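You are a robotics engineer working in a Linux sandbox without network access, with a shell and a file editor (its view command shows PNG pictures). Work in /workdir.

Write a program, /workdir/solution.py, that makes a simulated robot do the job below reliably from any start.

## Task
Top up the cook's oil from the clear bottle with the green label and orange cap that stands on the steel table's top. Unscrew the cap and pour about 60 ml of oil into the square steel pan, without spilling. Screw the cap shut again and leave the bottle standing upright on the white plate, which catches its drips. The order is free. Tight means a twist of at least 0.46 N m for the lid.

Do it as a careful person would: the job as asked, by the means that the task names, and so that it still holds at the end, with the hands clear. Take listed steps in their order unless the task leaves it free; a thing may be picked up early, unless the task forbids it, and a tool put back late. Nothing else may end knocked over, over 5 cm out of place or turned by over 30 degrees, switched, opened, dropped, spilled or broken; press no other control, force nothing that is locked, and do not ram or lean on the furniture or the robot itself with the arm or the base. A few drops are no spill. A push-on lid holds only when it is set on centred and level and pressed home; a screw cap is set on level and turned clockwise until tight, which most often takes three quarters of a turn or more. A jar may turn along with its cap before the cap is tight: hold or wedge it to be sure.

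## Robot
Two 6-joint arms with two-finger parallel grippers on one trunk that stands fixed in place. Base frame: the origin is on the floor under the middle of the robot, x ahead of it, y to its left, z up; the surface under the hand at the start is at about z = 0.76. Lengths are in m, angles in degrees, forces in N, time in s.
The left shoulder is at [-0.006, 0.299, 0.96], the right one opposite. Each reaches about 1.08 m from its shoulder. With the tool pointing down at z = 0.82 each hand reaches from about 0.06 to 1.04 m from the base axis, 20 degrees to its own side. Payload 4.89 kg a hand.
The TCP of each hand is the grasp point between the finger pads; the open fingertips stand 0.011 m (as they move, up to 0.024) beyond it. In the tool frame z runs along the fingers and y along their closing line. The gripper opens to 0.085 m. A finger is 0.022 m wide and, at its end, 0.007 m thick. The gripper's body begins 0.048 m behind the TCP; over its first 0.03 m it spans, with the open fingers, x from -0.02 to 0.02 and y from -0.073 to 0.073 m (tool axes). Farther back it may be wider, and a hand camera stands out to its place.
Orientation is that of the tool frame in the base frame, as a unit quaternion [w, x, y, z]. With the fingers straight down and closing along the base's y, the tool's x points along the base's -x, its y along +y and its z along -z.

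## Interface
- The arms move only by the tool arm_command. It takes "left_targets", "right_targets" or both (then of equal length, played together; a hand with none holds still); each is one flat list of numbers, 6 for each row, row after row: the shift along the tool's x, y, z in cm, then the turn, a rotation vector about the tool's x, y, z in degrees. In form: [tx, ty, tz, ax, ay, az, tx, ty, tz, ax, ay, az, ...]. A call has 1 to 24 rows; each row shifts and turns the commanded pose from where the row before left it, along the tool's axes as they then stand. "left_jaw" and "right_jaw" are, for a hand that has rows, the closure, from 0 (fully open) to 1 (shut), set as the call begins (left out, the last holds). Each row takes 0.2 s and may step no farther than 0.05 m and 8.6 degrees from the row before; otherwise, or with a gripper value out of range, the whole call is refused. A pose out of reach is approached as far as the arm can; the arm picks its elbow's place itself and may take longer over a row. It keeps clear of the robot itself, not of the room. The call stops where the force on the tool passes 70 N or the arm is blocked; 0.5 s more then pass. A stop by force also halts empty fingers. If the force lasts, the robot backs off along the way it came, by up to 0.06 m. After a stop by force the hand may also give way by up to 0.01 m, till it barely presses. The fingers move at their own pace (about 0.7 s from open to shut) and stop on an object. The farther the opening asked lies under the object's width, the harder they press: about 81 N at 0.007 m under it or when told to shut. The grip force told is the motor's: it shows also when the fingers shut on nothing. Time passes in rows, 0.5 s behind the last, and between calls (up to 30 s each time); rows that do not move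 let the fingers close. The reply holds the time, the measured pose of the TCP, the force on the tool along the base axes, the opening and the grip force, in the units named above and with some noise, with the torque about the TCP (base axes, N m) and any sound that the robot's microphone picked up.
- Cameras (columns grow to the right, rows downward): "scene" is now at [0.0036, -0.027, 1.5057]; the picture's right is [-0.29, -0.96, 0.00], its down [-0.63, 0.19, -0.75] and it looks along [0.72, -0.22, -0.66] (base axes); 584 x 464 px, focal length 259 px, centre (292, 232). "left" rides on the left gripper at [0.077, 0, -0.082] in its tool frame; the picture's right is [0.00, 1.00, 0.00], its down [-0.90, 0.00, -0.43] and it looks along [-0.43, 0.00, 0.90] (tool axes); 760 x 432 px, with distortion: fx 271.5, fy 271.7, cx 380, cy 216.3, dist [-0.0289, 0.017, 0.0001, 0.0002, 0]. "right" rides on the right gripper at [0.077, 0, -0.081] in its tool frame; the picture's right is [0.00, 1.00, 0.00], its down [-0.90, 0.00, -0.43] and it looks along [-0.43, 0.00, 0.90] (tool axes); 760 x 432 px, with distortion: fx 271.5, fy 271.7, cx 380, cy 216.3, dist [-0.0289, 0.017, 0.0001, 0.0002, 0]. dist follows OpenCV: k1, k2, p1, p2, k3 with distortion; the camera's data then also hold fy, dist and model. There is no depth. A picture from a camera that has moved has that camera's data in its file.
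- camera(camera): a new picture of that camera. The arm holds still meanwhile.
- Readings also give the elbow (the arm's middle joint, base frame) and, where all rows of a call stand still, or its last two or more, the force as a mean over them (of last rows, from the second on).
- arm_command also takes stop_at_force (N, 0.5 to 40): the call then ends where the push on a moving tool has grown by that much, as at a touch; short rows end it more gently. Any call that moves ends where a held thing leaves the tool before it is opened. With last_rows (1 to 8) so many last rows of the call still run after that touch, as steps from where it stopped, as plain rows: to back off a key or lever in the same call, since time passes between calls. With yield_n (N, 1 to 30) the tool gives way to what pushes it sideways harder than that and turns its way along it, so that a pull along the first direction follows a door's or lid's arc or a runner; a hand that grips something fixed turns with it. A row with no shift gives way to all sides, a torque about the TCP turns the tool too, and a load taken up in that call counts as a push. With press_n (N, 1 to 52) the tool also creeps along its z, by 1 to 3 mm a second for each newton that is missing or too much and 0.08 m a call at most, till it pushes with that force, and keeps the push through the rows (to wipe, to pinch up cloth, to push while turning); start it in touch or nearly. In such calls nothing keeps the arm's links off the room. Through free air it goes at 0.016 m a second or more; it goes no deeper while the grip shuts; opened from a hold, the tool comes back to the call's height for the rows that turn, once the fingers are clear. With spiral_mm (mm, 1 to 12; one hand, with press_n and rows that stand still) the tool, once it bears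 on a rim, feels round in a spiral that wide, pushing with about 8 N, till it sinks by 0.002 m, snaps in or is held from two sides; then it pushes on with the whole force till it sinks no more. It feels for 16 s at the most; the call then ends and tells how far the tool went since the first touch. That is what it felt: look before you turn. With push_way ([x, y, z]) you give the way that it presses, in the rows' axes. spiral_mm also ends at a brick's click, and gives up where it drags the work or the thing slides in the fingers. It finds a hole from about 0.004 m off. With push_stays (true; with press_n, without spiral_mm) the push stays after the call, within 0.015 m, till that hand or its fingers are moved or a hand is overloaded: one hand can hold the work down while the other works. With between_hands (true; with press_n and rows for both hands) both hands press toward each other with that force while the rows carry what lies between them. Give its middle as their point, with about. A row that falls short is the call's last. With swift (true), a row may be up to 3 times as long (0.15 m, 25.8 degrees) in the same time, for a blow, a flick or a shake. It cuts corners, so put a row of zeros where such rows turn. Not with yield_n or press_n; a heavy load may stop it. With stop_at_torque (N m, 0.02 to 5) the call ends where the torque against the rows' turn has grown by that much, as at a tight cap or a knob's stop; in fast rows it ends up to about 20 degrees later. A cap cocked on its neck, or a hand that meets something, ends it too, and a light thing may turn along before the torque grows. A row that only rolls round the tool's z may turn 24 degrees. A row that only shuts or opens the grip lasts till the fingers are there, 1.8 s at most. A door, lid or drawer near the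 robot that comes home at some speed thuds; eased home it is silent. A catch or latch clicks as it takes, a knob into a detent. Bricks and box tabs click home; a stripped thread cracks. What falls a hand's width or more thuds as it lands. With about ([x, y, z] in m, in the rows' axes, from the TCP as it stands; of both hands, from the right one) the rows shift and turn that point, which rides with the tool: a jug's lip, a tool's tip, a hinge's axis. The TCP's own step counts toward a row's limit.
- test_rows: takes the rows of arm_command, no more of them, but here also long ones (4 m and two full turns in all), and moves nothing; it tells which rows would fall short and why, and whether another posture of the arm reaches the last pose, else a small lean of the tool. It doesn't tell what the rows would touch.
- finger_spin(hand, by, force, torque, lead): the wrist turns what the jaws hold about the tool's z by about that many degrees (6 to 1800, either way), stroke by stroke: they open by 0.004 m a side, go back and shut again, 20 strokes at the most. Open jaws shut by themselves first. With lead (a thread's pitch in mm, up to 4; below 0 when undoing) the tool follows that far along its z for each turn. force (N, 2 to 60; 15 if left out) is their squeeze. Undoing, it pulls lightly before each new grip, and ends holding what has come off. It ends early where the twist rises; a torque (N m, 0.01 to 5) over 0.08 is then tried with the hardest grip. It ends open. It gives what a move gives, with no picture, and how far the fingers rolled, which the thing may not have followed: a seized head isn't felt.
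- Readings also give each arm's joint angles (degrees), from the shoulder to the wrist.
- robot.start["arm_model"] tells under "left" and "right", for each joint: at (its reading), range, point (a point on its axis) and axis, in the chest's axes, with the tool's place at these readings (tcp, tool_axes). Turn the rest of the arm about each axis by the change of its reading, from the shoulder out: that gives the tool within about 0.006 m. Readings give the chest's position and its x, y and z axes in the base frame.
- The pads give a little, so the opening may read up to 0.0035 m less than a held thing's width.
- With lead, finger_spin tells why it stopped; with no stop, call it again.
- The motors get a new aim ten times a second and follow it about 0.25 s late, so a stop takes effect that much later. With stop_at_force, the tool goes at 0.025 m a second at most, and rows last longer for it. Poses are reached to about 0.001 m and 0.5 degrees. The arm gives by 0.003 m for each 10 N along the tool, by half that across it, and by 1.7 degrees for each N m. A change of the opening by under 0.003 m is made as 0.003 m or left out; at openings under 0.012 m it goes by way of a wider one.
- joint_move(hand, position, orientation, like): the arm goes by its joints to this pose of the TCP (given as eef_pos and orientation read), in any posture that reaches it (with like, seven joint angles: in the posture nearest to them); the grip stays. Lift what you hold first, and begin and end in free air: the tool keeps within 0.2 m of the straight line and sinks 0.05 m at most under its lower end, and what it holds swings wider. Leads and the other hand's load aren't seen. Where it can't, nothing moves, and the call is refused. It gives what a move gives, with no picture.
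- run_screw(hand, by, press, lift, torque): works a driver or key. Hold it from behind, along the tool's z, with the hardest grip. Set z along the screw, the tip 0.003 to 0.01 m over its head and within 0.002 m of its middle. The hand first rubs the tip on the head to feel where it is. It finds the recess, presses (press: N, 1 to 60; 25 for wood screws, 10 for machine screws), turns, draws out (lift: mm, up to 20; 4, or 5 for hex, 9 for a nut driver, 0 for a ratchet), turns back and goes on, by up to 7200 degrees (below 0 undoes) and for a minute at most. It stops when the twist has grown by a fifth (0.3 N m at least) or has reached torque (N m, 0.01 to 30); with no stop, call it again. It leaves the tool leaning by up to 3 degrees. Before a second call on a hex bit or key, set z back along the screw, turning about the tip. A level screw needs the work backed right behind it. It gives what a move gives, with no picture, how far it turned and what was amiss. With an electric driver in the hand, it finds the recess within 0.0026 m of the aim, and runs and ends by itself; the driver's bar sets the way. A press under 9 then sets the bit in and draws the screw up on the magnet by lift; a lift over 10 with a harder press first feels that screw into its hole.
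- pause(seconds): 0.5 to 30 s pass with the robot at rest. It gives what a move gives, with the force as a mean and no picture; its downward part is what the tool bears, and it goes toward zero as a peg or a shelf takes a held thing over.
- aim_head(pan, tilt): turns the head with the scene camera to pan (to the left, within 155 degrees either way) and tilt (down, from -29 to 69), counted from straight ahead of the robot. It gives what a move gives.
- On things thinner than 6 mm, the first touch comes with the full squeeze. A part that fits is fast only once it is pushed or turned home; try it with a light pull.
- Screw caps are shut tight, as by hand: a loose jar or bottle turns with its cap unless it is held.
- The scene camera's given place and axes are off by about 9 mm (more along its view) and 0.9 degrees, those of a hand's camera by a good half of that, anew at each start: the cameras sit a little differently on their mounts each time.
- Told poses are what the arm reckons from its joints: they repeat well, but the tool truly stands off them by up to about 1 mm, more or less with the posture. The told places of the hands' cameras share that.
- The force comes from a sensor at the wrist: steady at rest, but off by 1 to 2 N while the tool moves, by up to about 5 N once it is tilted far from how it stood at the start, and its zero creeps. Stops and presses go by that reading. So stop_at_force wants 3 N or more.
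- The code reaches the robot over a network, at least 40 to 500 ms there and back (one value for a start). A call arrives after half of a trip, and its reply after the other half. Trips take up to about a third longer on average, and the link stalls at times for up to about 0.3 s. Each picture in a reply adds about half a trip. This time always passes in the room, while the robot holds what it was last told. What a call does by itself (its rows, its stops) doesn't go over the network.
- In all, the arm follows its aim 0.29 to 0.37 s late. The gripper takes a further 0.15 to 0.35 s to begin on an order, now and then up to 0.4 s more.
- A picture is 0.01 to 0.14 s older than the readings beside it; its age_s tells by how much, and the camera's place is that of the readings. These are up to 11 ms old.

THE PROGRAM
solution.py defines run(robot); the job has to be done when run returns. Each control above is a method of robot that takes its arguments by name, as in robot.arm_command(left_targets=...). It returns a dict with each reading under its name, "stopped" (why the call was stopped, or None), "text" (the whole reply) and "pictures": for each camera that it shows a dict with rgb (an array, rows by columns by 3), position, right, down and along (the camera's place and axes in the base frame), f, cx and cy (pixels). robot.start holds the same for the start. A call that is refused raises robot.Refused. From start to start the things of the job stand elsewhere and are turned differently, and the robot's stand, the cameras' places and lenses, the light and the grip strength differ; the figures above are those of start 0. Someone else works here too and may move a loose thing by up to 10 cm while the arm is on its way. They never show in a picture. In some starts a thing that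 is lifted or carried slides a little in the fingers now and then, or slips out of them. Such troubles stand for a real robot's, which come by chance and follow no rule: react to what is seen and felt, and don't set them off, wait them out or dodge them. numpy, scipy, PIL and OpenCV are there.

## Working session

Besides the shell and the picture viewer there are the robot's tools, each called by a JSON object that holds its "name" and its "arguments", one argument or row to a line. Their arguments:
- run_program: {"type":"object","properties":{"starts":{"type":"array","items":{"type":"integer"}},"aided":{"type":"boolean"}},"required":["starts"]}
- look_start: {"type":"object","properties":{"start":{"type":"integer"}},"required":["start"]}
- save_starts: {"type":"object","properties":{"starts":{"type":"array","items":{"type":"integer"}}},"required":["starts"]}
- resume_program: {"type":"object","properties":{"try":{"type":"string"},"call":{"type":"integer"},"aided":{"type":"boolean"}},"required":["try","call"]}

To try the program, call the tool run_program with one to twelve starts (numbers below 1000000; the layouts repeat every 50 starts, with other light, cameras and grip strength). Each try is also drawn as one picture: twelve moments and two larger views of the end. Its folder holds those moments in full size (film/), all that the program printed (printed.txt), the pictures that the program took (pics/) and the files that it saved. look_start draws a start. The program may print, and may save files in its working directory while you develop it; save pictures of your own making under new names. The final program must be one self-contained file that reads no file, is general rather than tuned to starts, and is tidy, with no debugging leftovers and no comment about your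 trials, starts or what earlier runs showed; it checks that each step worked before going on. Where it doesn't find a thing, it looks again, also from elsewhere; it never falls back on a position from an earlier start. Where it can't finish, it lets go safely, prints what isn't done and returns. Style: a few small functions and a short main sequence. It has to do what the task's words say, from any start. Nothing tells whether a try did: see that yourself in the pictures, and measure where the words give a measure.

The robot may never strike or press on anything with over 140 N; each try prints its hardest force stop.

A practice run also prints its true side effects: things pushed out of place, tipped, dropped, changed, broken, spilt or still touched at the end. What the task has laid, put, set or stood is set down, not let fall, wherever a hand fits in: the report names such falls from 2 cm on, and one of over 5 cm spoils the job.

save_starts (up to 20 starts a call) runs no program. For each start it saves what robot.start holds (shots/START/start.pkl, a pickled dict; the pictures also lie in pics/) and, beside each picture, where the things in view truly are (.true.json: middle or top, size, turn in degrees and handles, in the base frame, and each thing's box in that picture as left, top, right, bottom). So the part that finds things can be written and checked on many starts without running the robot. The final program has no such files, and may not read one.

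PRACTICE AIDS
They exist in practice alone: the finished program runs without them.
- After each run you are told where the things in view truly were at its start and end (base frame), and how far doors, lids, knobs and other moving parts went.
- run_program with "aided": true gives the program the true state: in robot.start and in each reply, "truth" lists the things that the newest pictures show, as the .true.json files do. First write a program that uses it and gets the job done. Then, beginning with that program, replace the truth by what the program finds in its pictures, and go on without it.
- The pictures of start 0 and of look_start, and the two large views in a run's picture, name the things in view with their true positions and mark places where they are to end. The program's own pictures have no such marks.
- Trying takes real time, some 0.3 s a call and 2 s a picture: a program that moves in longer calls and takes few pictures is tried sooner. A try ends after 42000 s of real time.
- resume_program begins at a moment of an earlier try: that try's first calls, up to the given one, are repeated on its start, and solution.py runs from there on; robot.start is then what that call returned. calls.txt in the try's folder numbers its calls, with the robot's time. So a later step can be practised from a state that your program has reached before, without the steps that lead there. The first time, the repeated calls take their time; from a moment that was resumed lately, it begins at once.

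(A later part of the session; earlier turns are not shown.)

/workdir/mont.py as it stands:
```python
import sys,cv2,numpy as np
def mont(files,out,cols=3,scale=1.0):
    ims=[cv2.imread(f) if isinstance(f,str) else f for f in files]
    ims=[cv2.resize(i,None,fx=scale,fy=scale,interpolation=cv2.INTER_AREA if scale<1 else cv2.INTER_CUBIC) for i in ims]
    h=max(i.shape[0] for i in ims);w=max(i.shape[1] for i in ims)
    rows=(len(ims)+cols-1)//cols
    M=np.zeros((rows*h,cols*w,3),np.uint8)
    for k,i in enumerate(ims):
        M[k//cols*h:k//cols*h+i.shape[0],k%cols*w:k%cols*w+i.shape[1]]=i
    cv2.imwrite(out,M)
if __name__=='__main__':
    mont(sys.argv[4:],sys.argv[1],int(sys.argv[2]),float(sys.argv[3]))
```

View /workdir/v/a.png

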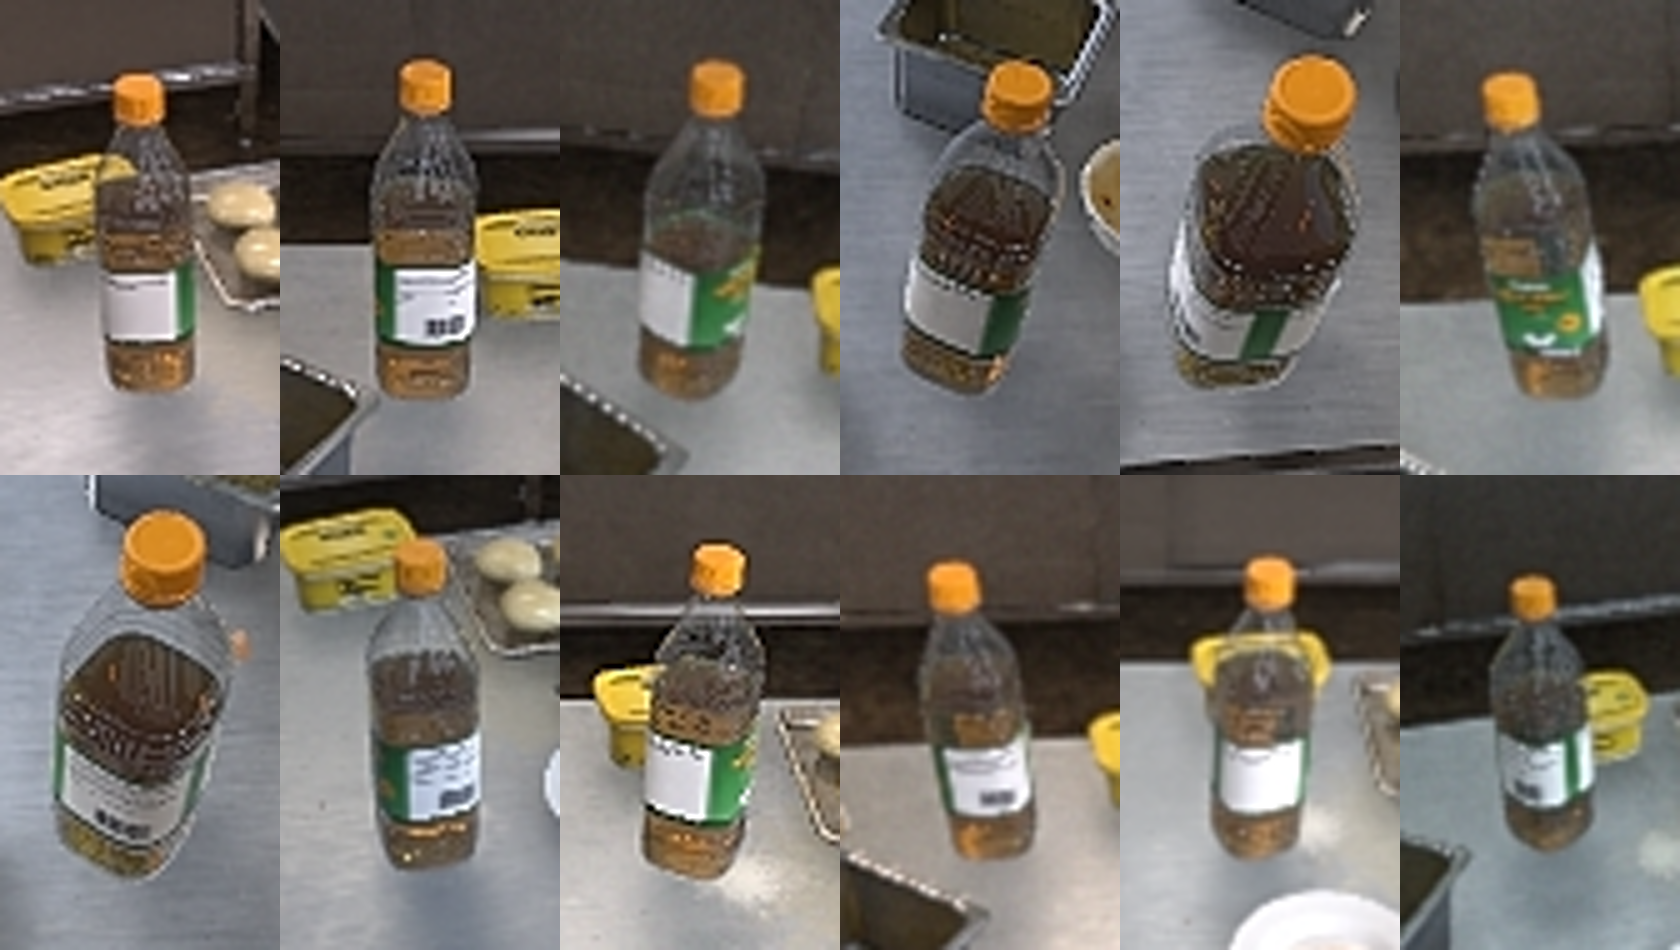

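```bash
cd /workdir; cat > kin.py <<'E'
import numpy as np, pickle
from scipy.spatial.transform import Rotation as Rot
def load(s): return pickle.load(open(f'/workdir/shots/{s}/start.pkl','rb'))
def rodr(a,t):
    K=np.array([[0,-a[2],a[1]],[a[2],0,-a[0]],[-a[1],a[0],0]])
    return np.eye(3)+np.sin(t)*K+(1-np.cos(t))*K@K
class Chain:
    def __init__(s,start,hand):
        m=start['arm_model'][hand]; c=np.array(start['chest position']); A=np.array(start['chest axes']).T
        s.at=np.array(m['at']); s.rng=np.array(m['range'])
        s.pt=np.array(m['point'])@A.T+c; s.ax=np.array(m['axis'])@A.T
        s.tcp=A@m['tcp']+c; s.R=Rot.from_matrix(A@np.array(m['tool_axes']).T).as_matrix()
    def fk(s,q):
        R=np.eye(3);t=np.zeros(3);P=[];Ax=[]
        for p,a,d in zip(s.pt,s.ax,np.radians(q-s.at)):
            P.append(R@p+t);Ax.append(R@a)
            r=rodr(a,d); t=t+R@(p-r@p); R=R@r
        return R@s.tcp+t,R@s.R,np.array(P),np.array(Ax)
    def ik(s,p,R,q,n=60):
        q=np.array(q,float)
        for _ in range(n):
            x,Rx,P,A=s.fk(q)
            e=np.r_[p-x,0.3*Rot.from_matrix(R@Rx.T).as_rotvec()]
            if np.linalg.norm(e)<2e-4: return q
            J=np.vstack([np.cross(A,x-P).T,0.3*A.T])
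            d=J.T@np.linalg.solve(J@J.T+1e-4*np.eye(6),e)
            d*=min(1,0.4/np.abs(d).max())
            q=np.clip(q+np.degrees(d),s.rng[:,0],s.rng[:,1])
        return None
def side(az,pitch=0,up=1):
    a,p=np.radians([az,pitch]); z=np.array([np.cos(a)*np.cos(p),np.sin(a)*np.cos(p),-np.sin(p)])
    y=np.array([np.sin(a),-np.cos(a),0])*up; return np.column_stack([np.cross(y,z),y,z])
if __name__=='__main__':
    np.set_printoptions(precision=3,suppress=True,linewidth=150)
    st=load(0); rng=np.random.default_rng(0)
    for h,p,az in [('right',[0.864,-0.202,0.9],10),('left',[0.7,0.0,0.9],-30)]:
        C=Chain(st,h); S=[]
        for k in range(80):
            q=C.ik(np.array(p),side(az),rng.uniform(C.rng[:,0],C.rng[:,1]))
            if q is not None and not any(np.abs(q-x).max()<2 for x in S): S.append(q); print(h,q,C.fk(q)[2][3:].round(2).tolist())
E
python3 kin.py
```

```text
right [  4.209  43.372   0.     89.992  43.374 -84.208   0.006] [[0.35, -0.39, 1.27], [0.63, -0.37, 1.0], [0.63, -0.24, 1.0], [0.72, -0.23, 0.9]]
left [ 19.958  36.825   0.    103.212  50.035 -79.958  -0.002] [[0.3, 0.33, 1.3], [0.53, 0.24, 1.0], [0.49, 0.12, 1.0], [0.58, 0.07, 0.9]]
```

```bash
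cd /workdir; cat > lib0.py <<'E'
import numpy as np, pickle, time
from scipy.spatial.transform import Rotation as Rot
np.set_printoptions(precision=4,suppress=True,linewidth=170)
def rodr(a,t):
    K=np.array([[0,-a[2],a[1]],[a[2],0,-a[0]],[-a[1],a[0],0]])
    return np.eye(3)+np.sin(t)*K+(1-np.cos(t))*K@K
def side(az,pitch=0,up=1):
    a,p=np.radians([az,pitch]); z=np.array([np.cos(a)*np.cos(p),np.sin(a)*np.cos(p),-np.sin(p)])
    y=np.array([np.sin(a),-np.cos(a),0])*up; return np.column_stack([np.cross(y,z),y,z])
def down(az): return side(az,90,-1)
def mat(q): return Rot.from_quat(q,scalar_first=True).as_matrix()
def quat(R): return Rot.from_matrix(R).as_quat(scalar_first=True).tolist()
class X:
    def __init__(s,robot): s.r=robot; s.s=robot.start; s.log=[]
    def do(s,name,show=None,**k):
        try: s.s=getattr(s.r,name)(**k)
        except s.r.Refused as e:
            print('REFUSED',name,e); return None
        if show=='all': print(name,s.s['text'])
        elif show: s.show(show,name)
        return s.s
    def show(s,h,tag=''):
        r=s.s; print(tag,'t',r['t'],h,r[h+'_eef_pos'],r[h+'_orientation'],'F',r[h+'_force'],'T',r[h+'_ft_torque'],'w',r[h+'_gripper_width'],r[h+'_grip_force'],r['stopped'] or '',list(r.get('pictures',{})))
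    def pose(s,h): return np.array(s.s[h+'_eef_pos']),mat(s.s[h+'_orientation'])
    def move(s,h,p=None,R=None,step=0.04,turn=8,show=True,**k):
        p0,R0=s.pose(h); p=p0 if p is None else np.array(p,float); R=R0 if R is None else R
        v=Rot.from_matrix(R0.T@R).as_rotvec(); n=int(max(1,np.ceil(np.linalg.norm(p-p0)/step),np.ceil(np.degrees(np.linalg.norm(v))/turn)))
        rows=[]
        for i in range(n):
            Ri=R0@Rot.from_rotvec(v*i/n).as_matrix(); rows.append(np.r_[Ri.T@(p-p0)/n*100,np.degrees(v)/n])
        for i in range(0,n,24):
            r=s.do('arm_command',show=h if show is True else show,**{h+'_targets':np.ravel(rows[i:i+24]).tolist()},**k)
            if r is None or r['stopped']: break
        return r
    def jaw(s,h,c,n=1): return s.do('arm_command',show=h,**{h+'_targets':[0]*6*n,h+'_jaw':c})
    def jm(s,h,p,R,like=None):
        k={} if like is None else {'like':list(map(float,like))}
        return s.do('joint_move',show=h,hand=h,position=list(map(float,p)),orientation=quat(R),**k)
    def cam(s,c):
        r=s.r.camera(camera=c); s.lastcam=r; return r['pictures'][c]
E
cat > e1.py <<'E'
def run(robot):
    x=X(robot)
    print(robot.start['truth'])
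    B=np.array([0.864,-0.202,0.90]); az=-8
    R=side(az); d=R[:,2]
    x.jm('right',B-0.25*d+[0,0,0.2],side(az,20),[4,43,0,90,43,-84,0])
    print(x.s['text'])
    x.cam('right'); print(x.lastcam.keys(), x.lastcam['text'])
    x.move('right',B-0.15*d,R); x.cam('right')
    x.move('right',B-0.10*d+[0,0,-0.05],R); x.cam('right')
    x.move('right',B-0.10*d+[0,0,0.05],R); x.cam('right')
    x.move('right',B-0.07*d,R); x.cam('right')
    x.do('aim_head',pan=-13,tilt=35,show='all')
    x.cam('scene')
    for i in range(6): x.do('pause',seconds=2,show='right')
    for i in range(4): x.do('pause',seconds=10,show='right')
    print(x.s['text'])
E
cat lib0.py e1.py > solution.py
```

```text
(no output)
```

{"name": "run_program", "arguments": {
  "starts": [0],
  "aided": true
}}

```text
start 0: the program ran to its end; ended at 70 s after 22 calls; force stops 0; side effects: none; picture: runs/003_start0/film.png
truly, at the start (base frame, m): vegetable oil bottle middle [0.864, -0.202, 0.896], turned -8.0 degrees; square steel pan middle [0.79, 0.076, 0.81], turned -124.0 degrees; used plate middle [0.681, -0.441, 0.77], turned -95.0 degrees; egg middle [0.454, 0.162, 0.856], turned 1.0 degrees; lid middle [0.864, -0.202, 1.027], turned -8.0 degrees; egg middle [0.483, 0.221, 0.84], turned -20.0 degrees; egg middle [0.474, 0.143, 0.82], turned -7.0 degrees
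truly, at the end (base frame, m): vegetable oil bottle middle [0.864, -0.202, 0.896], turned -8.0 degrees; square steel pan middle [0.79, 0.076, 0.81], turned -124.0 degrees; used plate middle [0.681, -0.441, 0.77], turned -95.0 degrees; lid middle [0.864, -0.202, 1.027], turned -8.0 degrees; dough ball middle [0.971, -0.345, 0.781]; lid middle [1.075, -0.175, 0.818], turned -82.0 degrees; tub of ghee middle [1.075, -0.175, 0.79], turned -82.0 degrees; steel tongs middle [0.845, -0.476, 0.775], turned -93.0 degrees; dough ball middle [0.974, -0.43, 0.781]; dough ball middle [1.055, -0.341, 0.781]; eggshell chip middle [0.93, 0.084, 0.762], turned -90.0 degrees; dough tray middle [1.015, -0.43, 0.769], turned -88.0 degrees; dough ball middle [1.058, -0.426, 0.781]; egg middle [0.591, 0.119, 0.785], turned 87.0 degrees; dough ball middle [0.976, -0.516, 0.781]; egg middle [0.628, 0.16, 0.785], turned 119.0 degrees
, 0.707]
right_force: [0.1, 1.2, -4.9]
right_ft_torque: [-0.07, -0.75, -0.34]
right_gripper_width: 0.0853
right_grip_force: 0.1
right_joint angles: [14.0, 40.2, 0.0, 96.5, 46.9, -112.1, 0.3]
right_elbow: [0.3239, -0.3469, 1.2851]
chest position: [0.0001, -0.0001, 0.9602]
chest axes: [[1.0, 0.0, 0.0], [0.0, 1.0, 0.0], [0.0, 0.0, 1.0]]
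head pan, tilt: [-13.1, 35.0]
pause t 14.9 right [0.7946, -0.1922, 0.9] [0.048, 0.704, -0.052, 0.706] F [0.2, 0.9, -4.6] T [-0.06, -0.71, -0.3] w 0.0853 0.1  []
pause t 17.5 right [0.7946, -0.1922, 0.9] [0.047, 0.704, -0.051, 0.707] F [0.0, 1.2, -4.6] T [-0.06, -0.7, -0.34] w 0.0853 0.1  []
pause t 20.1 right [0.7946, -0.1922, 0.9] [0.048, 0.704, -0.052, 0.706] F [0.2, 1.2, -4.8] T [-0.06, -0.72, -0.35] w 0.0853 0.1  []
pause t 22.6 right [0.7946, -0.1922, 0.9] [0.047, 0.704, -0.051, 0.707] F [0.0, 0.7, -4.7] T [-0.06, -0.71, -0.28] w 0.0853 0.0  []
pause t 25.3 right [0.7946, -0.1922, 0.9] [0.047, 0.704, -0.051, 0.707] F [0.1, 1.2, -4.7] T [-0.06, -0.72, -0.34] w 0.0853 0.1  []
pause t 27.8 right [0.7946, -0.1922, 0.9] [0.047, 0.704, -0.051, 0.707] F [0.0, 1.0, -4.7] T [-0.06, -0.71, -0.31] w 0.0853 0.1  []
pause t 38.4 right [0.7946, -0.1922, 0.9] [0.048, 0.704, -0.052, 0.706] F [0.4, 1.1, -5.0] T [-0.08, -0.76, -0.34] w 0.0853 0.0  []
pause t 49.0 right [0.7946, -0.1922, 0.9] [0.047, 0.704, -0.051, 0.707] F [0.3, 1.0, -4.6] T [-0.06, -0.7, -0.32] w 0.0853 0.0  []
pause t 59.5 right [0.7946, -0.1922, 0.9] [0.047, 0.704, -0.051, 0.707] F [0.1, 1.1, -4.2] T [-0.06, -0.65, -0.33] w 0.0853 0.1  []
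pause t 70.1 right [0.7946, -0.1922, 0.9] [0.048, 0.704, -0.052, 0.706] F [0.2, 1.3, -4.8] T [-0.07, -0.73, -0.35] w 0.0853 0.1  []
t: 70.1
left_eef_pos: [0.3765, 0.0936, 1.2556]
left_orientation: [0.0, 0.0, 1.0, 0.0]
left_force: [-0.1, 0.2, 0.1]
left_mean force: [-0.17, 0.06, 0.07]
left_ft_torque: [-0.02, -0.03, -0.01]
left_gripper_width: 0.0853
left_grip_force: 0.0
left_joint angles: [28.7, -5.5, 0.0, 78.5, 73.0, 90.0, 28.7]
left_elbow: [0.0211, 0.4329, 1.383]
right_eef_pos: [0.7946, -0.1922, 0.9]
right_orientation: [0.048, 0.704, -0.052, 0.706]
right_force: [0.2, 1.3, -4.8]
right_mean force: [0.21, 1.05, -4.68]
right_ft_torque: [-0.07, -0.73, -0.35]
right_gripper_width: 0.0853
right_grip_force: 0.1
right_joint angles: [14.0, 40.2, 0.0, 96.5, 46.9, -112.0, 0.3]
right_elbow: [0.3239, -0.3469, 1.2851]
chest position: [0.0001, -0.0001, 0.9602]
chest axes: [[1.0, 0.0, 0.0], [0.0, 1.0, 0.0], [0.0, 0.0, 1.0]]
head pan, tilt: [-13.1, 35.0]
```

```bash
cd /workdir; ls runs/003_start0 runs/003_start0/pics; cut -c1-330 runs/003_start0/printed.txt | head -60; cat runs/003_start0/calls.txt | cut -c1-150|head -14
```

```text
runs/003_start0:
calls.txt
film
film.png
pics
printed.txt
solution.py

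runs/003_start0/pics:
000_left.json
000_left.png
000_right.json
000_right.png
000_scene.json
000_scene.png
002_right.json
002_right.png
005_right.json
005_right.png
007_right.json
007_right.png
009_right.json
009_right.png
012_right.json
012_right.png
014_scene.json
014_scene.png
[{'name': 'vegetable oil bottle', 'centre': [0.864, -0.202, 0.896], 'size': [0.08, 0.08, 0.273], 'yaw': -8.0, 'tilt': 0, 'foot_top_z': [0.76, 1.033]}, {'name': 'square steel pan', 'centre': [0.79, 0.076, 0.81], 'size': [0.169, 0.153, 0.1], 'yaw': -124.0, 'tilt': 0, 'foot_top_z': [0.76, 0.86]}, {'name': 'used plate', 'centre': [0
joint_move t 5.0 right [0.6163, -0.1678, 1.1002] [0.04, 0.818, -0.055, 0.571] F [0.4, 0.9, -3.6] T [-0.06, -0.5, -0.28] w 0.0853 0.0  []
t: 5.0
left_eef_pos: [0.3764, 0.0935, 1.2556]
left_orientation: [0.0, 0.0, 1.0, 0.0]
left_force: [0.1, 0.4, 0.1]
left_ft_torque: [-0.06, 0.01, -0.01]
left_gripper_width: 0.0853
left_grip_force: 0.0
left_joint angles: [28.8, -5.5, 0.0, 78.5, 73.0, 90.0, 28.7]
left_elbow: [0.0211, 0.4329, 1.383]
right_eef_pos: [0.6163, -0.1678, 1.1002]
right_orientation: [0.04, 0.818, -0.055, 0.571]
right_force: [0.4, 0.9, -3.6]
right_ft_torque: [-0.06, -0.5, -0.28]
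right_gripper_width: 0.0853
right_grip_force: 0.0
right_joint angles: [22.7, 10.3, 0.0, 94.8, -7.9, -118.6, 11.3]
right_elbow: [0.1282, -0.3841, 1.378]
chest position: [0.0001, -0.0002, 0.9602]
chest axes: [[1.0, 0.0, 0.0], [0.0, 1.0, 0.0001], [0.0, -0.0001, 1.0]]
head pan, tilt: [-16.7, 41.5]
dict_keys(['stopped', 'text', 'taken', 'truth', 'pictures']) taken
arm_command t 7.1 right [0.716, -0.1812, 0.9004] [0.052, 0.704, -0.051, 0.707] F [0.4, 1.1, -4.7] T [-0.06, -0.69, -0.33] w 0.0853 0.1  []
arm_command t 8.3 right [0.7653, -0.187, 0.8494] [0.049, 0.706, -0.049, 0.705] F [0.1, 1.4, -4.6] T [-0.06, -0.7, -0.36] w 0.0853 0.1  []
arm_command t 9.8 right [0.7649, -0.1889, 0.9502] [0.048, 0.707, -0.048, 0.704] F [0.1, 0.8, -5.2] T [-0.07, -0.78, -0.31] w 0.0853 0.1  []
arm_command t 11.0 right [0.7946, -0.1923, 0.8999] [0.048, 0.704, -0.052, 0.707] F [0.1, 1.3, -4.8] T [-0.07, -0.72, -0.37] w 0.0853 0.0  []
aim_head t: 12.2
left_eef_pos: [0.3765, 0.0936, 1.2556]
left_orientation: [0.0, 0.0, 1.0, 0.0]
left_force: [-0.1, 0.3, -0.1]
left_ft_torque: [-0.04, -0.03, -0.01]
left_gripper_width: 0.0853
left_grip_force: 0.0
left_joint angles: [28.7, -5.4, 0.0, 78.5, 73.0, 90.0, 28.7]
left_elbow: [0.0211, 0.4329, 1.383]
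right_eef_pos: [0.7946, -0.1922, 0.9]
right_orientation: [0.047, 0.704, -0.052, 0.707]
right_force: [0.1, 1.2, -4.9]
right_ft_torque: [-0.07, -0.75, -0.34]
right_gripper_width: 0.0853
right_grip_force: 0.1
right_joint angles: [14.0, 40.2, 0.0, 96.5, 46.9, -112.1, 0.3]
right_elbow: [0.3239, -0.3469, 1.2851]
chest position: [0.0001, -0.0001, 0.9602]
chest axes: [[1.0, 0.0, 0.0], [0.0, 1.0, 0.0], [0.0, 0.0, 1.0]]
head pan, tilt: [-13.1, 35.0]
pause t 14.9 right [0.7946, -0.1922, 0.9] [0.048, 0.704, -0.052, 0.706] F [0.2, 0.9, -4.6] T [-0.06, -0.71, -0.3] w 0.0853 0.1  []
pause t 17.5 right [0.7946, -0.1922, 0.9] [0.047, 0.704, -0.051, 0.707] F [0.0, 1.2, -4.6] T [-0.06, -0.7, -0.34] w 0.0853 0.1  []
pause t 20.1 right [0.7946, -0.1922, 0.9] [0.048, 0.704, -0.052, 0.706] F [0.2, 1.2, -4.8] T [-0.06, -0.72, -0.35] w 0.0853 0.1  []
pause t 22.6 right [0.7946, -0.1922, 0.9] [0.047, 0.704, -0.051, 0.707] F [0.0, 0.7, -4.7] T [-0.06, -0.71, -0.28] w 0.0853 0.0  []
pause t 25.3 right [0.7946, -0.1922, 0.9] [0.047, 0.704, -0.051, 0.707] F [0.1, 1.2, -4.7] T [-0.06, -0.72, -0.34] w 0.0853 0.1  []
pause t 27.8 right [0.7946, -0.1922, 0.9] [0.047, 0.704, -0.051, 0.707] F [0.0, 1.0, -4.7] T [-0.06, -0.71, -0.31] w 0.0853 0.1  []
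pause t 38.4 right [0.7946, -0.1922, 0.9] [0.048, 0.704, -0.052, 0.706] F [0.4, 1.1, -5.0] T [-0.08, -0.76, -0.34] w 0.0853 0.0  []
pause t 49.0 right [0.7946, -0.1922, 0.9] [0.047, 0.704, -0.051, 0.707] F [0.3, 1.0, -4.6] T [-0.06, -0.7, -0.32] w 0.0853 0.0  []
pause t 59.5 right [0.7946, -0.1922, 0.9] [0.047, 0.704, -0.051, 0.707] F [0.1, 1.1, -4.2] T [-0.06, -0.65, -0.33] w 0.0853 0.1  []
pause t 70.1 right [0.7946, -0.1922, 0.9] [0.048, 0.704, -0.052, 0.706] F [0.2, 1.3, -4.8] T [-0.07, -0.73, -0.35] w 0.0853 0.1  []
t: 70.1
left_eef_pos: [0.3765, 0.0936, 1.2556]
left_orientation: [0.0, 0.0, 1.0, 0.0]
1 5.0 s joint_move
2 5.0 s camera
3 7.1 s arm_command
4 7.2 s camera
5 8.3 s arm_command
6 8.4 s camera
7 9.8 s arm_command
8 9.8 s camera
9 11.0 s arm_command
10 11.0 s camera
11 12.2 s aim_head
12 12.3 s camera
13 14.9 s pause
14 17.5 s pause
```

```bash
cd /workdir; python3 mont.py v/a.png 2 1.2 runs/003_start0/pics/0{02,05,07,09,12}_right.png runs/003_start0/pics/014_scene.png
```

```text
(no output)
```

View /workdir/v/a.png

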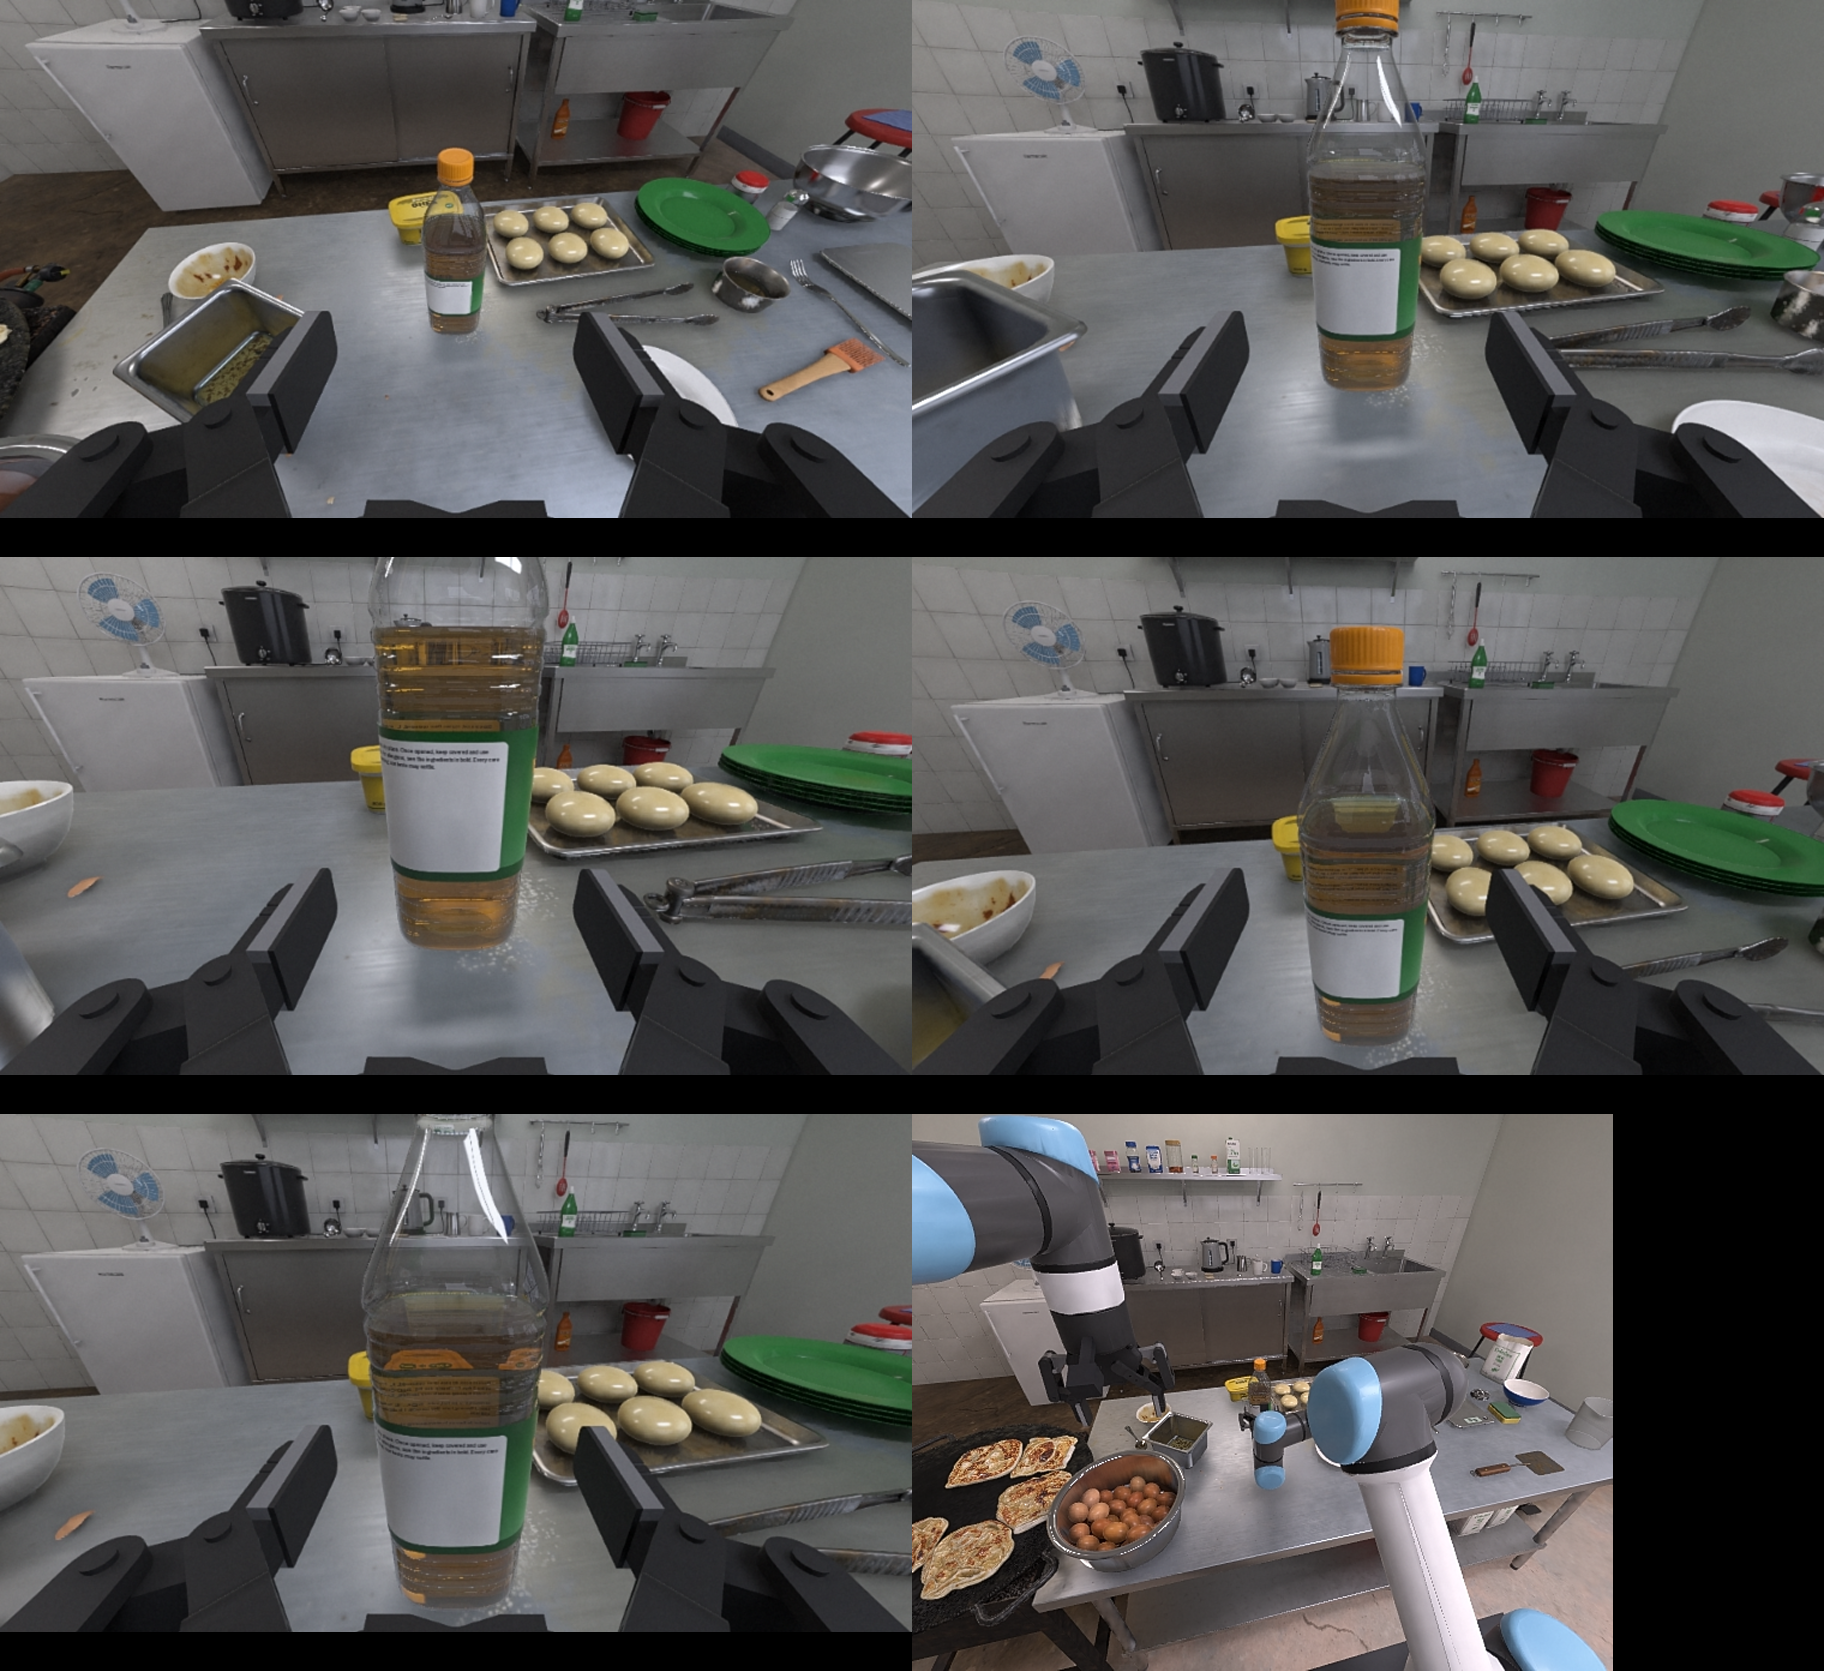

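```bash
cd /workdir; cat >> lib0.py <<'E'
def tr(r,names=('vegetable oil bottle','lid')):
    for t in r.get('truth',[]):
        if t['name'] in names and (t['name']!='lid' or t['size'][0]<0.05): print('   TRUE',t)
def weigh(x,h,s=3,tag=''):
    r=x.do('pause',seconds=s); print('  weigh',tag,r['t'],r[h+'_mean force'],r[h+'_ft_torque'],r[h+'_gripper_width']); return np.array(r[h+'_mean force'])
E
cat > e2.py <<'E'
def run(robot):
    x=X(robot)
    B=np.array([0.864,-0.202,0.865]); az=-8
    R=side(az); d=R[:,2]
    x.jm('right',B-0.25*d+[0,0,0.2],side(az,20),[4,43,0,90,43,-84,0])
    x.move('right',B-0.12*d,R); x.move('right',B-0.1*d,R)
    for i in range(4): weigh(x,'right',2)
    x.move('right',B,R,step=0.01,stop_at_force=5); x.cam('right')
    for c in [0.08,0.12,0.16,0.2]:
        x.jaw('right',c,3)
    x.cam('right'); tr(x.lastcam)
    x.move('right',B+[0,0,0.03],R,step=0.01)
    for i in range(6): weigh(x,'right',1)
    for i in range(6): weigh(x,'right',3)
    for i in range(6): weigh(x,'right',10)
    for i in range(4): weigh(x,'right',30)
    W=np.array([0.62,-0.12,0.865]); R=side(45)
    x.move('right',W+[0,0,0.03],R,step=0.03); weigh(x,'right')
    x.move('right',W-[0,0,0.01],R,step=0.005,stop_at_force=6); weigh(x,'right')
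    x.cam('right'); tr(x.lastcam)
    x.move('left',[0.62,-0.12,1.15],down(-45)); x.cam('left'); tr(x.lastcam)
    x.move('left',[0.62,-0.12,1.07],down(-45)); x.cam('left'); x.cam('scene')
    print(x.s['text'])
E
cat lib0.py e2.py > solution.py
```

```text
(no output)
```

{"name": "run_program", "arguments": {
  "starts": [0],
  "aided": true
}}

```text
start 0: the program ran to its end; ended at 265 s after 47 calls; force stops 0; side effects: oil bottle is still touched; picture: runs/004_start0/film.png
truly, at the start (base frame, m): vegetable oil bottle middle [0.864, -0.202, 0.896], turned -8.0 degrees; square steel pan middle [0.79, 0.076, 0.81], turned -124.0 degrees; used plate middle [0.681, -0.441, 0.77], turned -95.0 degrees; egg middle [0.454, 0.162, 0.856], turned 1.0 degrees; lid middle [0.864, -0.202, 1.027], turned -8.0 degrees; egg middle [0.483, 0.221, 0.84], turned -20.0 degrees; egg middle [0.474, 0.143, 0.82], turned -7.0 degrees
truly, at the end (base frame, m): vegetable oil bottle middle [0.621, -0.12, 0.897], turned 46.0 degrees; square steel pan middle [0.79, 0.076, 0.81], turned -124.0 degrees; used plate middle [0.681, -0.441, 0.77], turned -95.0 degrees; lid middle [0.621, -0.12, 1.028], turned 46.0 degrees; dough crumb middle [0.62, -0.035, 0.761], turned -90.0 degrees; fried crumb middle [0.695, 0.021, 0.761], turned -90.0 degrees; egg middle [0.591, 0.119, 0.785], turned 87.0 degrees; blue paper slip middle [0.736, 0.085, 0.76], its own corners [[0.729, 0.115, 0.76], [0.718, 0.059, 0.76], [0.743, 0.055, 0.76], [0.754, 0.111, 0.76]], 100% lying open; egg middle [0.549, 0.131, 0.785], turned 173.0 degrees; egg middle [0.628, 0.16, 0.785], turned 119.0 degrees; egg middle [0.577, 0.169, 0.786], turned -135.0 degrees; egg middle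 [0.529, 0.173, 0.785], turned 149.0 degrees; egg middle [0.454, 0.162, 0.856], turned 1.0 degrees; egg middle [0.608, 0.201, 0.785], turned 64.0 degrees; egg middle [0.658, 0.201, 0.789], turned -160.0 degrees; egg middle [0.512, 0.194, 0.82], turned 135.0 degrees
 -13.49] [-0.07, -0.77, -0.29] 0.0707
  weigh  187.9 [0.19, 0.86, -13.44] [-0.08, -0.79, -0.32] 0.0707
  weigh  218.5 [0.08, 0.83, -13.51] [-0.08, -0.76, -0.3] 0.0707
  weigh  249.1 [0.1, 0.8, -13.59] [-0.07, -0.79, -0.29] 0.0707
arm_command t 251.6 right [0.6199, -0.1206, 0.8942] [-0.27, 0.653, 0.27, 0.654] F [-0.9, 0.7, -12.7] T [0.44, -0.45, -0.36] w 0.0707 28.1  []
  weigh  255.1 [-0.74, 0.81, -12.6] [0.45, -0.46, -0.38] 0.0707
arm_command t 257.4 right [0.62, -0.1205, 0.8649] [-0.273, 0.652, 0.273, 0.652] F [-1.0, 0.8, -10.3] T [0.52, -0.6, -0.34] w 0.0707 28.2 stopped in row 8 (right hand): the force on the tool changed by as much as was asked; the commanded pose now lies on the row's line, as far along as the tool got []
  weigh  260.9 [-1.66, 0.75, -10.23] [0.41, -0.44, -0.37] 0.0707
   TRUE {'name': 'vegetable oil bottle', 'centre': [0.621, -0.12, 0.897], 'size': [0.08, 0.08, 0.273], 'yaw': 46.0, 'tilt': 0, 'foot_top_z': [0.76, 1.033]}
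   TRUE {'name': 'lid', 'centre': [0.621, -0.12, 1.028], 'size': [0.037, 0.037, 0.018], 'yaw': 46.0, 'tilt': 0, 'foot_top_z': [1.019, 1.037]}
arm_command t 263.6 left [0.6198, -0.1204, 1.1499] [-0.002, 0.383, 0.924, 0.0] F [0.3, 0.2, -0.4] T [-0.03, 0.02, -0.01] w 0.0853 0.0  []
   TRUE {'name': 'vegetable oil bottle', 'centre': [0.621, -0.12, 0.897], 'size': [0.08, 0.08, 0.273], 'yaw': 46.0, 'tilt': 0, 'foot_top_z': [0.76, 1.033]}
   TRUE {'name': 'lid', 'centre': [0.621, -0.12, 1.028], 'size': [0.037, 0.037, 0.018], 'yaw': 46.0, 'tilt': 0, 'foot_top_z': [1.019, 1.037]}
arm_command t 264.9 left [0.6207, -0.1202, 1.0705] [0.002, 0.383, 0.924, 0.001] F [-0.4, 0.2, -0.3] T [-0.03, -0.06, 0.01] w 0.0853 0.0  []
t: 264.9
left_eef_pos: [0.6207, -0.1202, 1.0705]
left_orientation: [0.002, 0.383, 0.924, 0.001]
left_force: [-0.4, 0.2, -0.3]
left_ft_torque: [-0.03, -0.06, 0.01]
left_gripper_width: 0.0853
left_grip_force: 0.0
left_joint angles: [34.1, 40.3, 0.0, 45.6, 86.2, 90.1, -10.9]
left_elbow: [0.284, 0.26, 1.284]
right_eef_pos: [0.62, -0.1205, 0.8649]
right_orientation: [-0.273, 0.652, 0.273, 0.653]
right_force: [-1.3, 0.3, -10.2]
right_ft_torque: [0.41, -0.47, -0.38]
right_gripper_width: 0.0707
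right_grip_force: 28.1
right_joint angles: [-1.0, 31.9, 0.0, 123.5, 65.6, -43.6, 0.1]
right_elbow: [0.2839, -0.4169, 1.321]
left joints allow a turn about the tool's z of: [160.0, -180.0]
chest position: [0.0002, -0.0001, 0.9602]
chest axes: [[1.0, 0.0, -0.0001], [0.0, 1.0, 0.0], [0.0001, 0.0, 1.0]]
head pan, tilt: [-16.7, 41.5]
```

```bash
cd /workdir; cut -c1-200 runs/004_start0/printed.txt | head -36; ls runs/004_start0/pics/*.png; tail -12 runs/004_start0/calls.txt; python3 mont.py v/a.png 2 1.0 $(ls runs/004_start0/pics/*.png | tail -5)
```

```text
joint_move t 5.0 right [0.6163, -0.1673, 1.0647] [0.038, 0.816, -0.056, 0.574] F [0.5, 1.0, -3.6] T [-0.06, -0.49, -0.29] w 0.0853 0.0  []
arm_command t 7.0 right [0.7445, -0.1862, 0.8646] [0.052, 0.707, -0.052, 0.703] F [0.6, 0.7, -4.9] T [-0.07, -0.74, -0.3] w 0.0853 0.1  []
arm_command t 7.9 right [0.7648, -0.1877, 0.8648] [0.049, 0.705, -0.047, 0.706] F [-0.1, 1.2, -5.1] T [-0.07, -0.76, -0.35] w 0.0853 0.1  []
  weigh  10.5 [0.07, 1.04, -4.93] [-0.06, -0.73, -0.35] 0.0853
  weigh  13.1 [0.08, 1.04, -4.9] [-0.06, -0.74, -0.33] 0.0853
  weigh  15.6 [0.12, 1.04, -4.87] [-0.07, -0.75, -0.37] 0.0853
  weigh  18.2 [0.13, 1.04, -4.89] [-0.06, -0.71, -0.31] 0.0853
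arm_command t 22.9 right [0.864, -0.2016, 0.8649] [0.048, 0.707, -0.048, 0.704] F [0.3, 0.9, -5.0] T [-0.07, -0.75, -0.32] w 0.0853 0.0  []
arm_command t 24.7 right [0.8639, -0.2018, 0.8648] [0.048, 0.707, -0.048, 0.704] F [0.2, 0.3, -4.8] T [-0.06, -0.73, -0.35] w 0.0784 0.7  []
arm_command t 26.4 right [0.8638, -0.2018, 0.8649] [0.049, 0.707, -0.049, 0.704] F [-0.4, 0.7, -4.6] T [-0.1, -0.73, -0.21] w 0.0756 7.2  []
arm_command t 28.9 right [0.8641, -0.2018, 0.865] [0.048, 0.706, -0.048, 0.705] F [0.1, 0.9, -4.7] T [-0.04, -0.73, -0.35] w 0.0732 13.3  []
arm_command t 30.6 right [0.8642, -0.2017, 0.865] [0.048, 0.706, -0.048, 0.705] F [-0.7, 0.9, -4.7] T [-0.2, -0.75, -0.27] w 0.0707 28.1  []
   TRUE {'name': 'vegetable oil bottle', 'centre': [0.865, -0.202, 0.897], 'size': [0.08, 0.08, 0.273], 'yaw': -8.0, 'tilt': 0, 'foot_top_z': [0.76, 1.033]}
   TRUE {'name': 'lid', 'centre': [0.865, -0.202, 1.028], 'size': [0.037, 0.037, 0.018], 'yaw': -8.0, 'tilt': 0, 'foot_top_z': [1.019, 1.037]}
arm_command t 32.5 right [0.8636, -0.2024, 0.8948] [0.052, 0.706, -0.052, 0.704] F [0.0, 0.8, -13.2] T [-0.06, -0.73, -0.32] w 0.0707 27.9  []
  weigh  34.1 [0.2, 0.8, -13.42] [-0.06, -0.75, -0.32] 0.0707
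  weigh  35.7 [0.21, 0.82, -13.38] [-0.06, -0.76, -0.28] 0.0707
  weigh  37.2 [0.22, 0.82, -13.39] [-0.06, -0.77, -0.31] 0.0707
  weigh  38.8 [0.2, 0.81, -13.4] [-0.06, -0.76, -0.29] 0.0707
  weigh  40.4 [0.18, 0.8, -13.39] [-0.06, -0.74, -0.33] 0.0707
  weigh  42.0 [0.17, 0.78, -13.38] [-0.06, -0.74, -0.34] 0.0707
  weigh  45.5 [0.17, 0.76, -13.38] [-0.06, -0.73, -0.31] 0.0707
  weigh  49.1 [0.17, 0.75, -13.4] [-0.06, -0.79, -0.26] 0.0707
  weigh  52.6 [0.16, 0.74, -13.37] [-0.06, -0.74, -0.28] 0.0707
  weigh  56.2 [0.16, 0.75, -13.36] [-0.05, -0.74, -0.33] 0.0707
  weigh  59.8 [0.17, 0.74, -13.38] [-0.06, -0.75, -0.26] 0.0707
  weigh  63.4 [0.19, 0.73, -13.37] [-0.06, -0.7, -0.31] 0.0707
  weigh  73.9 [0.19, 0.8, -13.33] [-0.07, -0.74, -0.28] 0.0707
  weigh  84.5 [0.23, 0.79, -13.32] [-0.07, -0.78, -0.28] 0.0707
  weigh  95.1 [0.23, 0.78, -13.38] [-0.06, -0.77, -0.32] 0.0707
  weigh  105.7 [0.22, 0.81, -13.39] [-0.05, -0.75, -0.26] 0.0707
  weigh  116.2 [0.23, 0.8, -13.41] [-0.07, -0.72, -0.31] 0.0707
  weigh  126.8 [0.21, 0.8, -13.47] [-0.07, -0.75, -0.33] 0.0707
  weigh  157.4 [0.25, 0.79, -13.49] [-0.07, -0.77, -0.29] 0.0707
  weigh  187.9 [0.19, 0.86, -13.44] [-0.08, -0.79, -0.32] 0.0707
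  weigh  218.5 [0.08, 0.83, -13.51] [-0.08, -0.76, -0.3] 0.0707
runs/004_start0/pics/000_left.png
runs/004_start0/pics/000_right.png
runs/004_start0/pics/000_scene.png
runs/004_start0/pics/012_right.png
runs/004_start0/pics/019_right.png
runs/004_start0/pics/062_right.png
runs/004_start0/pics/065_left.png
runs/004_start0/pics/067_left.png
runs/004_start0/pics/068_scene.png
36 218.5 s pause
37 249.1 s pause
38 251.6 s arm_command
39 255.1 s pause
40 257.4 s arm_command
41 260.9 s pause
42 261.0 s camera
43 263.6 s arm_command
44 263.7 s camera
45 264.9 s arm_command
46 264.9 s camera
47 265.1 s camera
```

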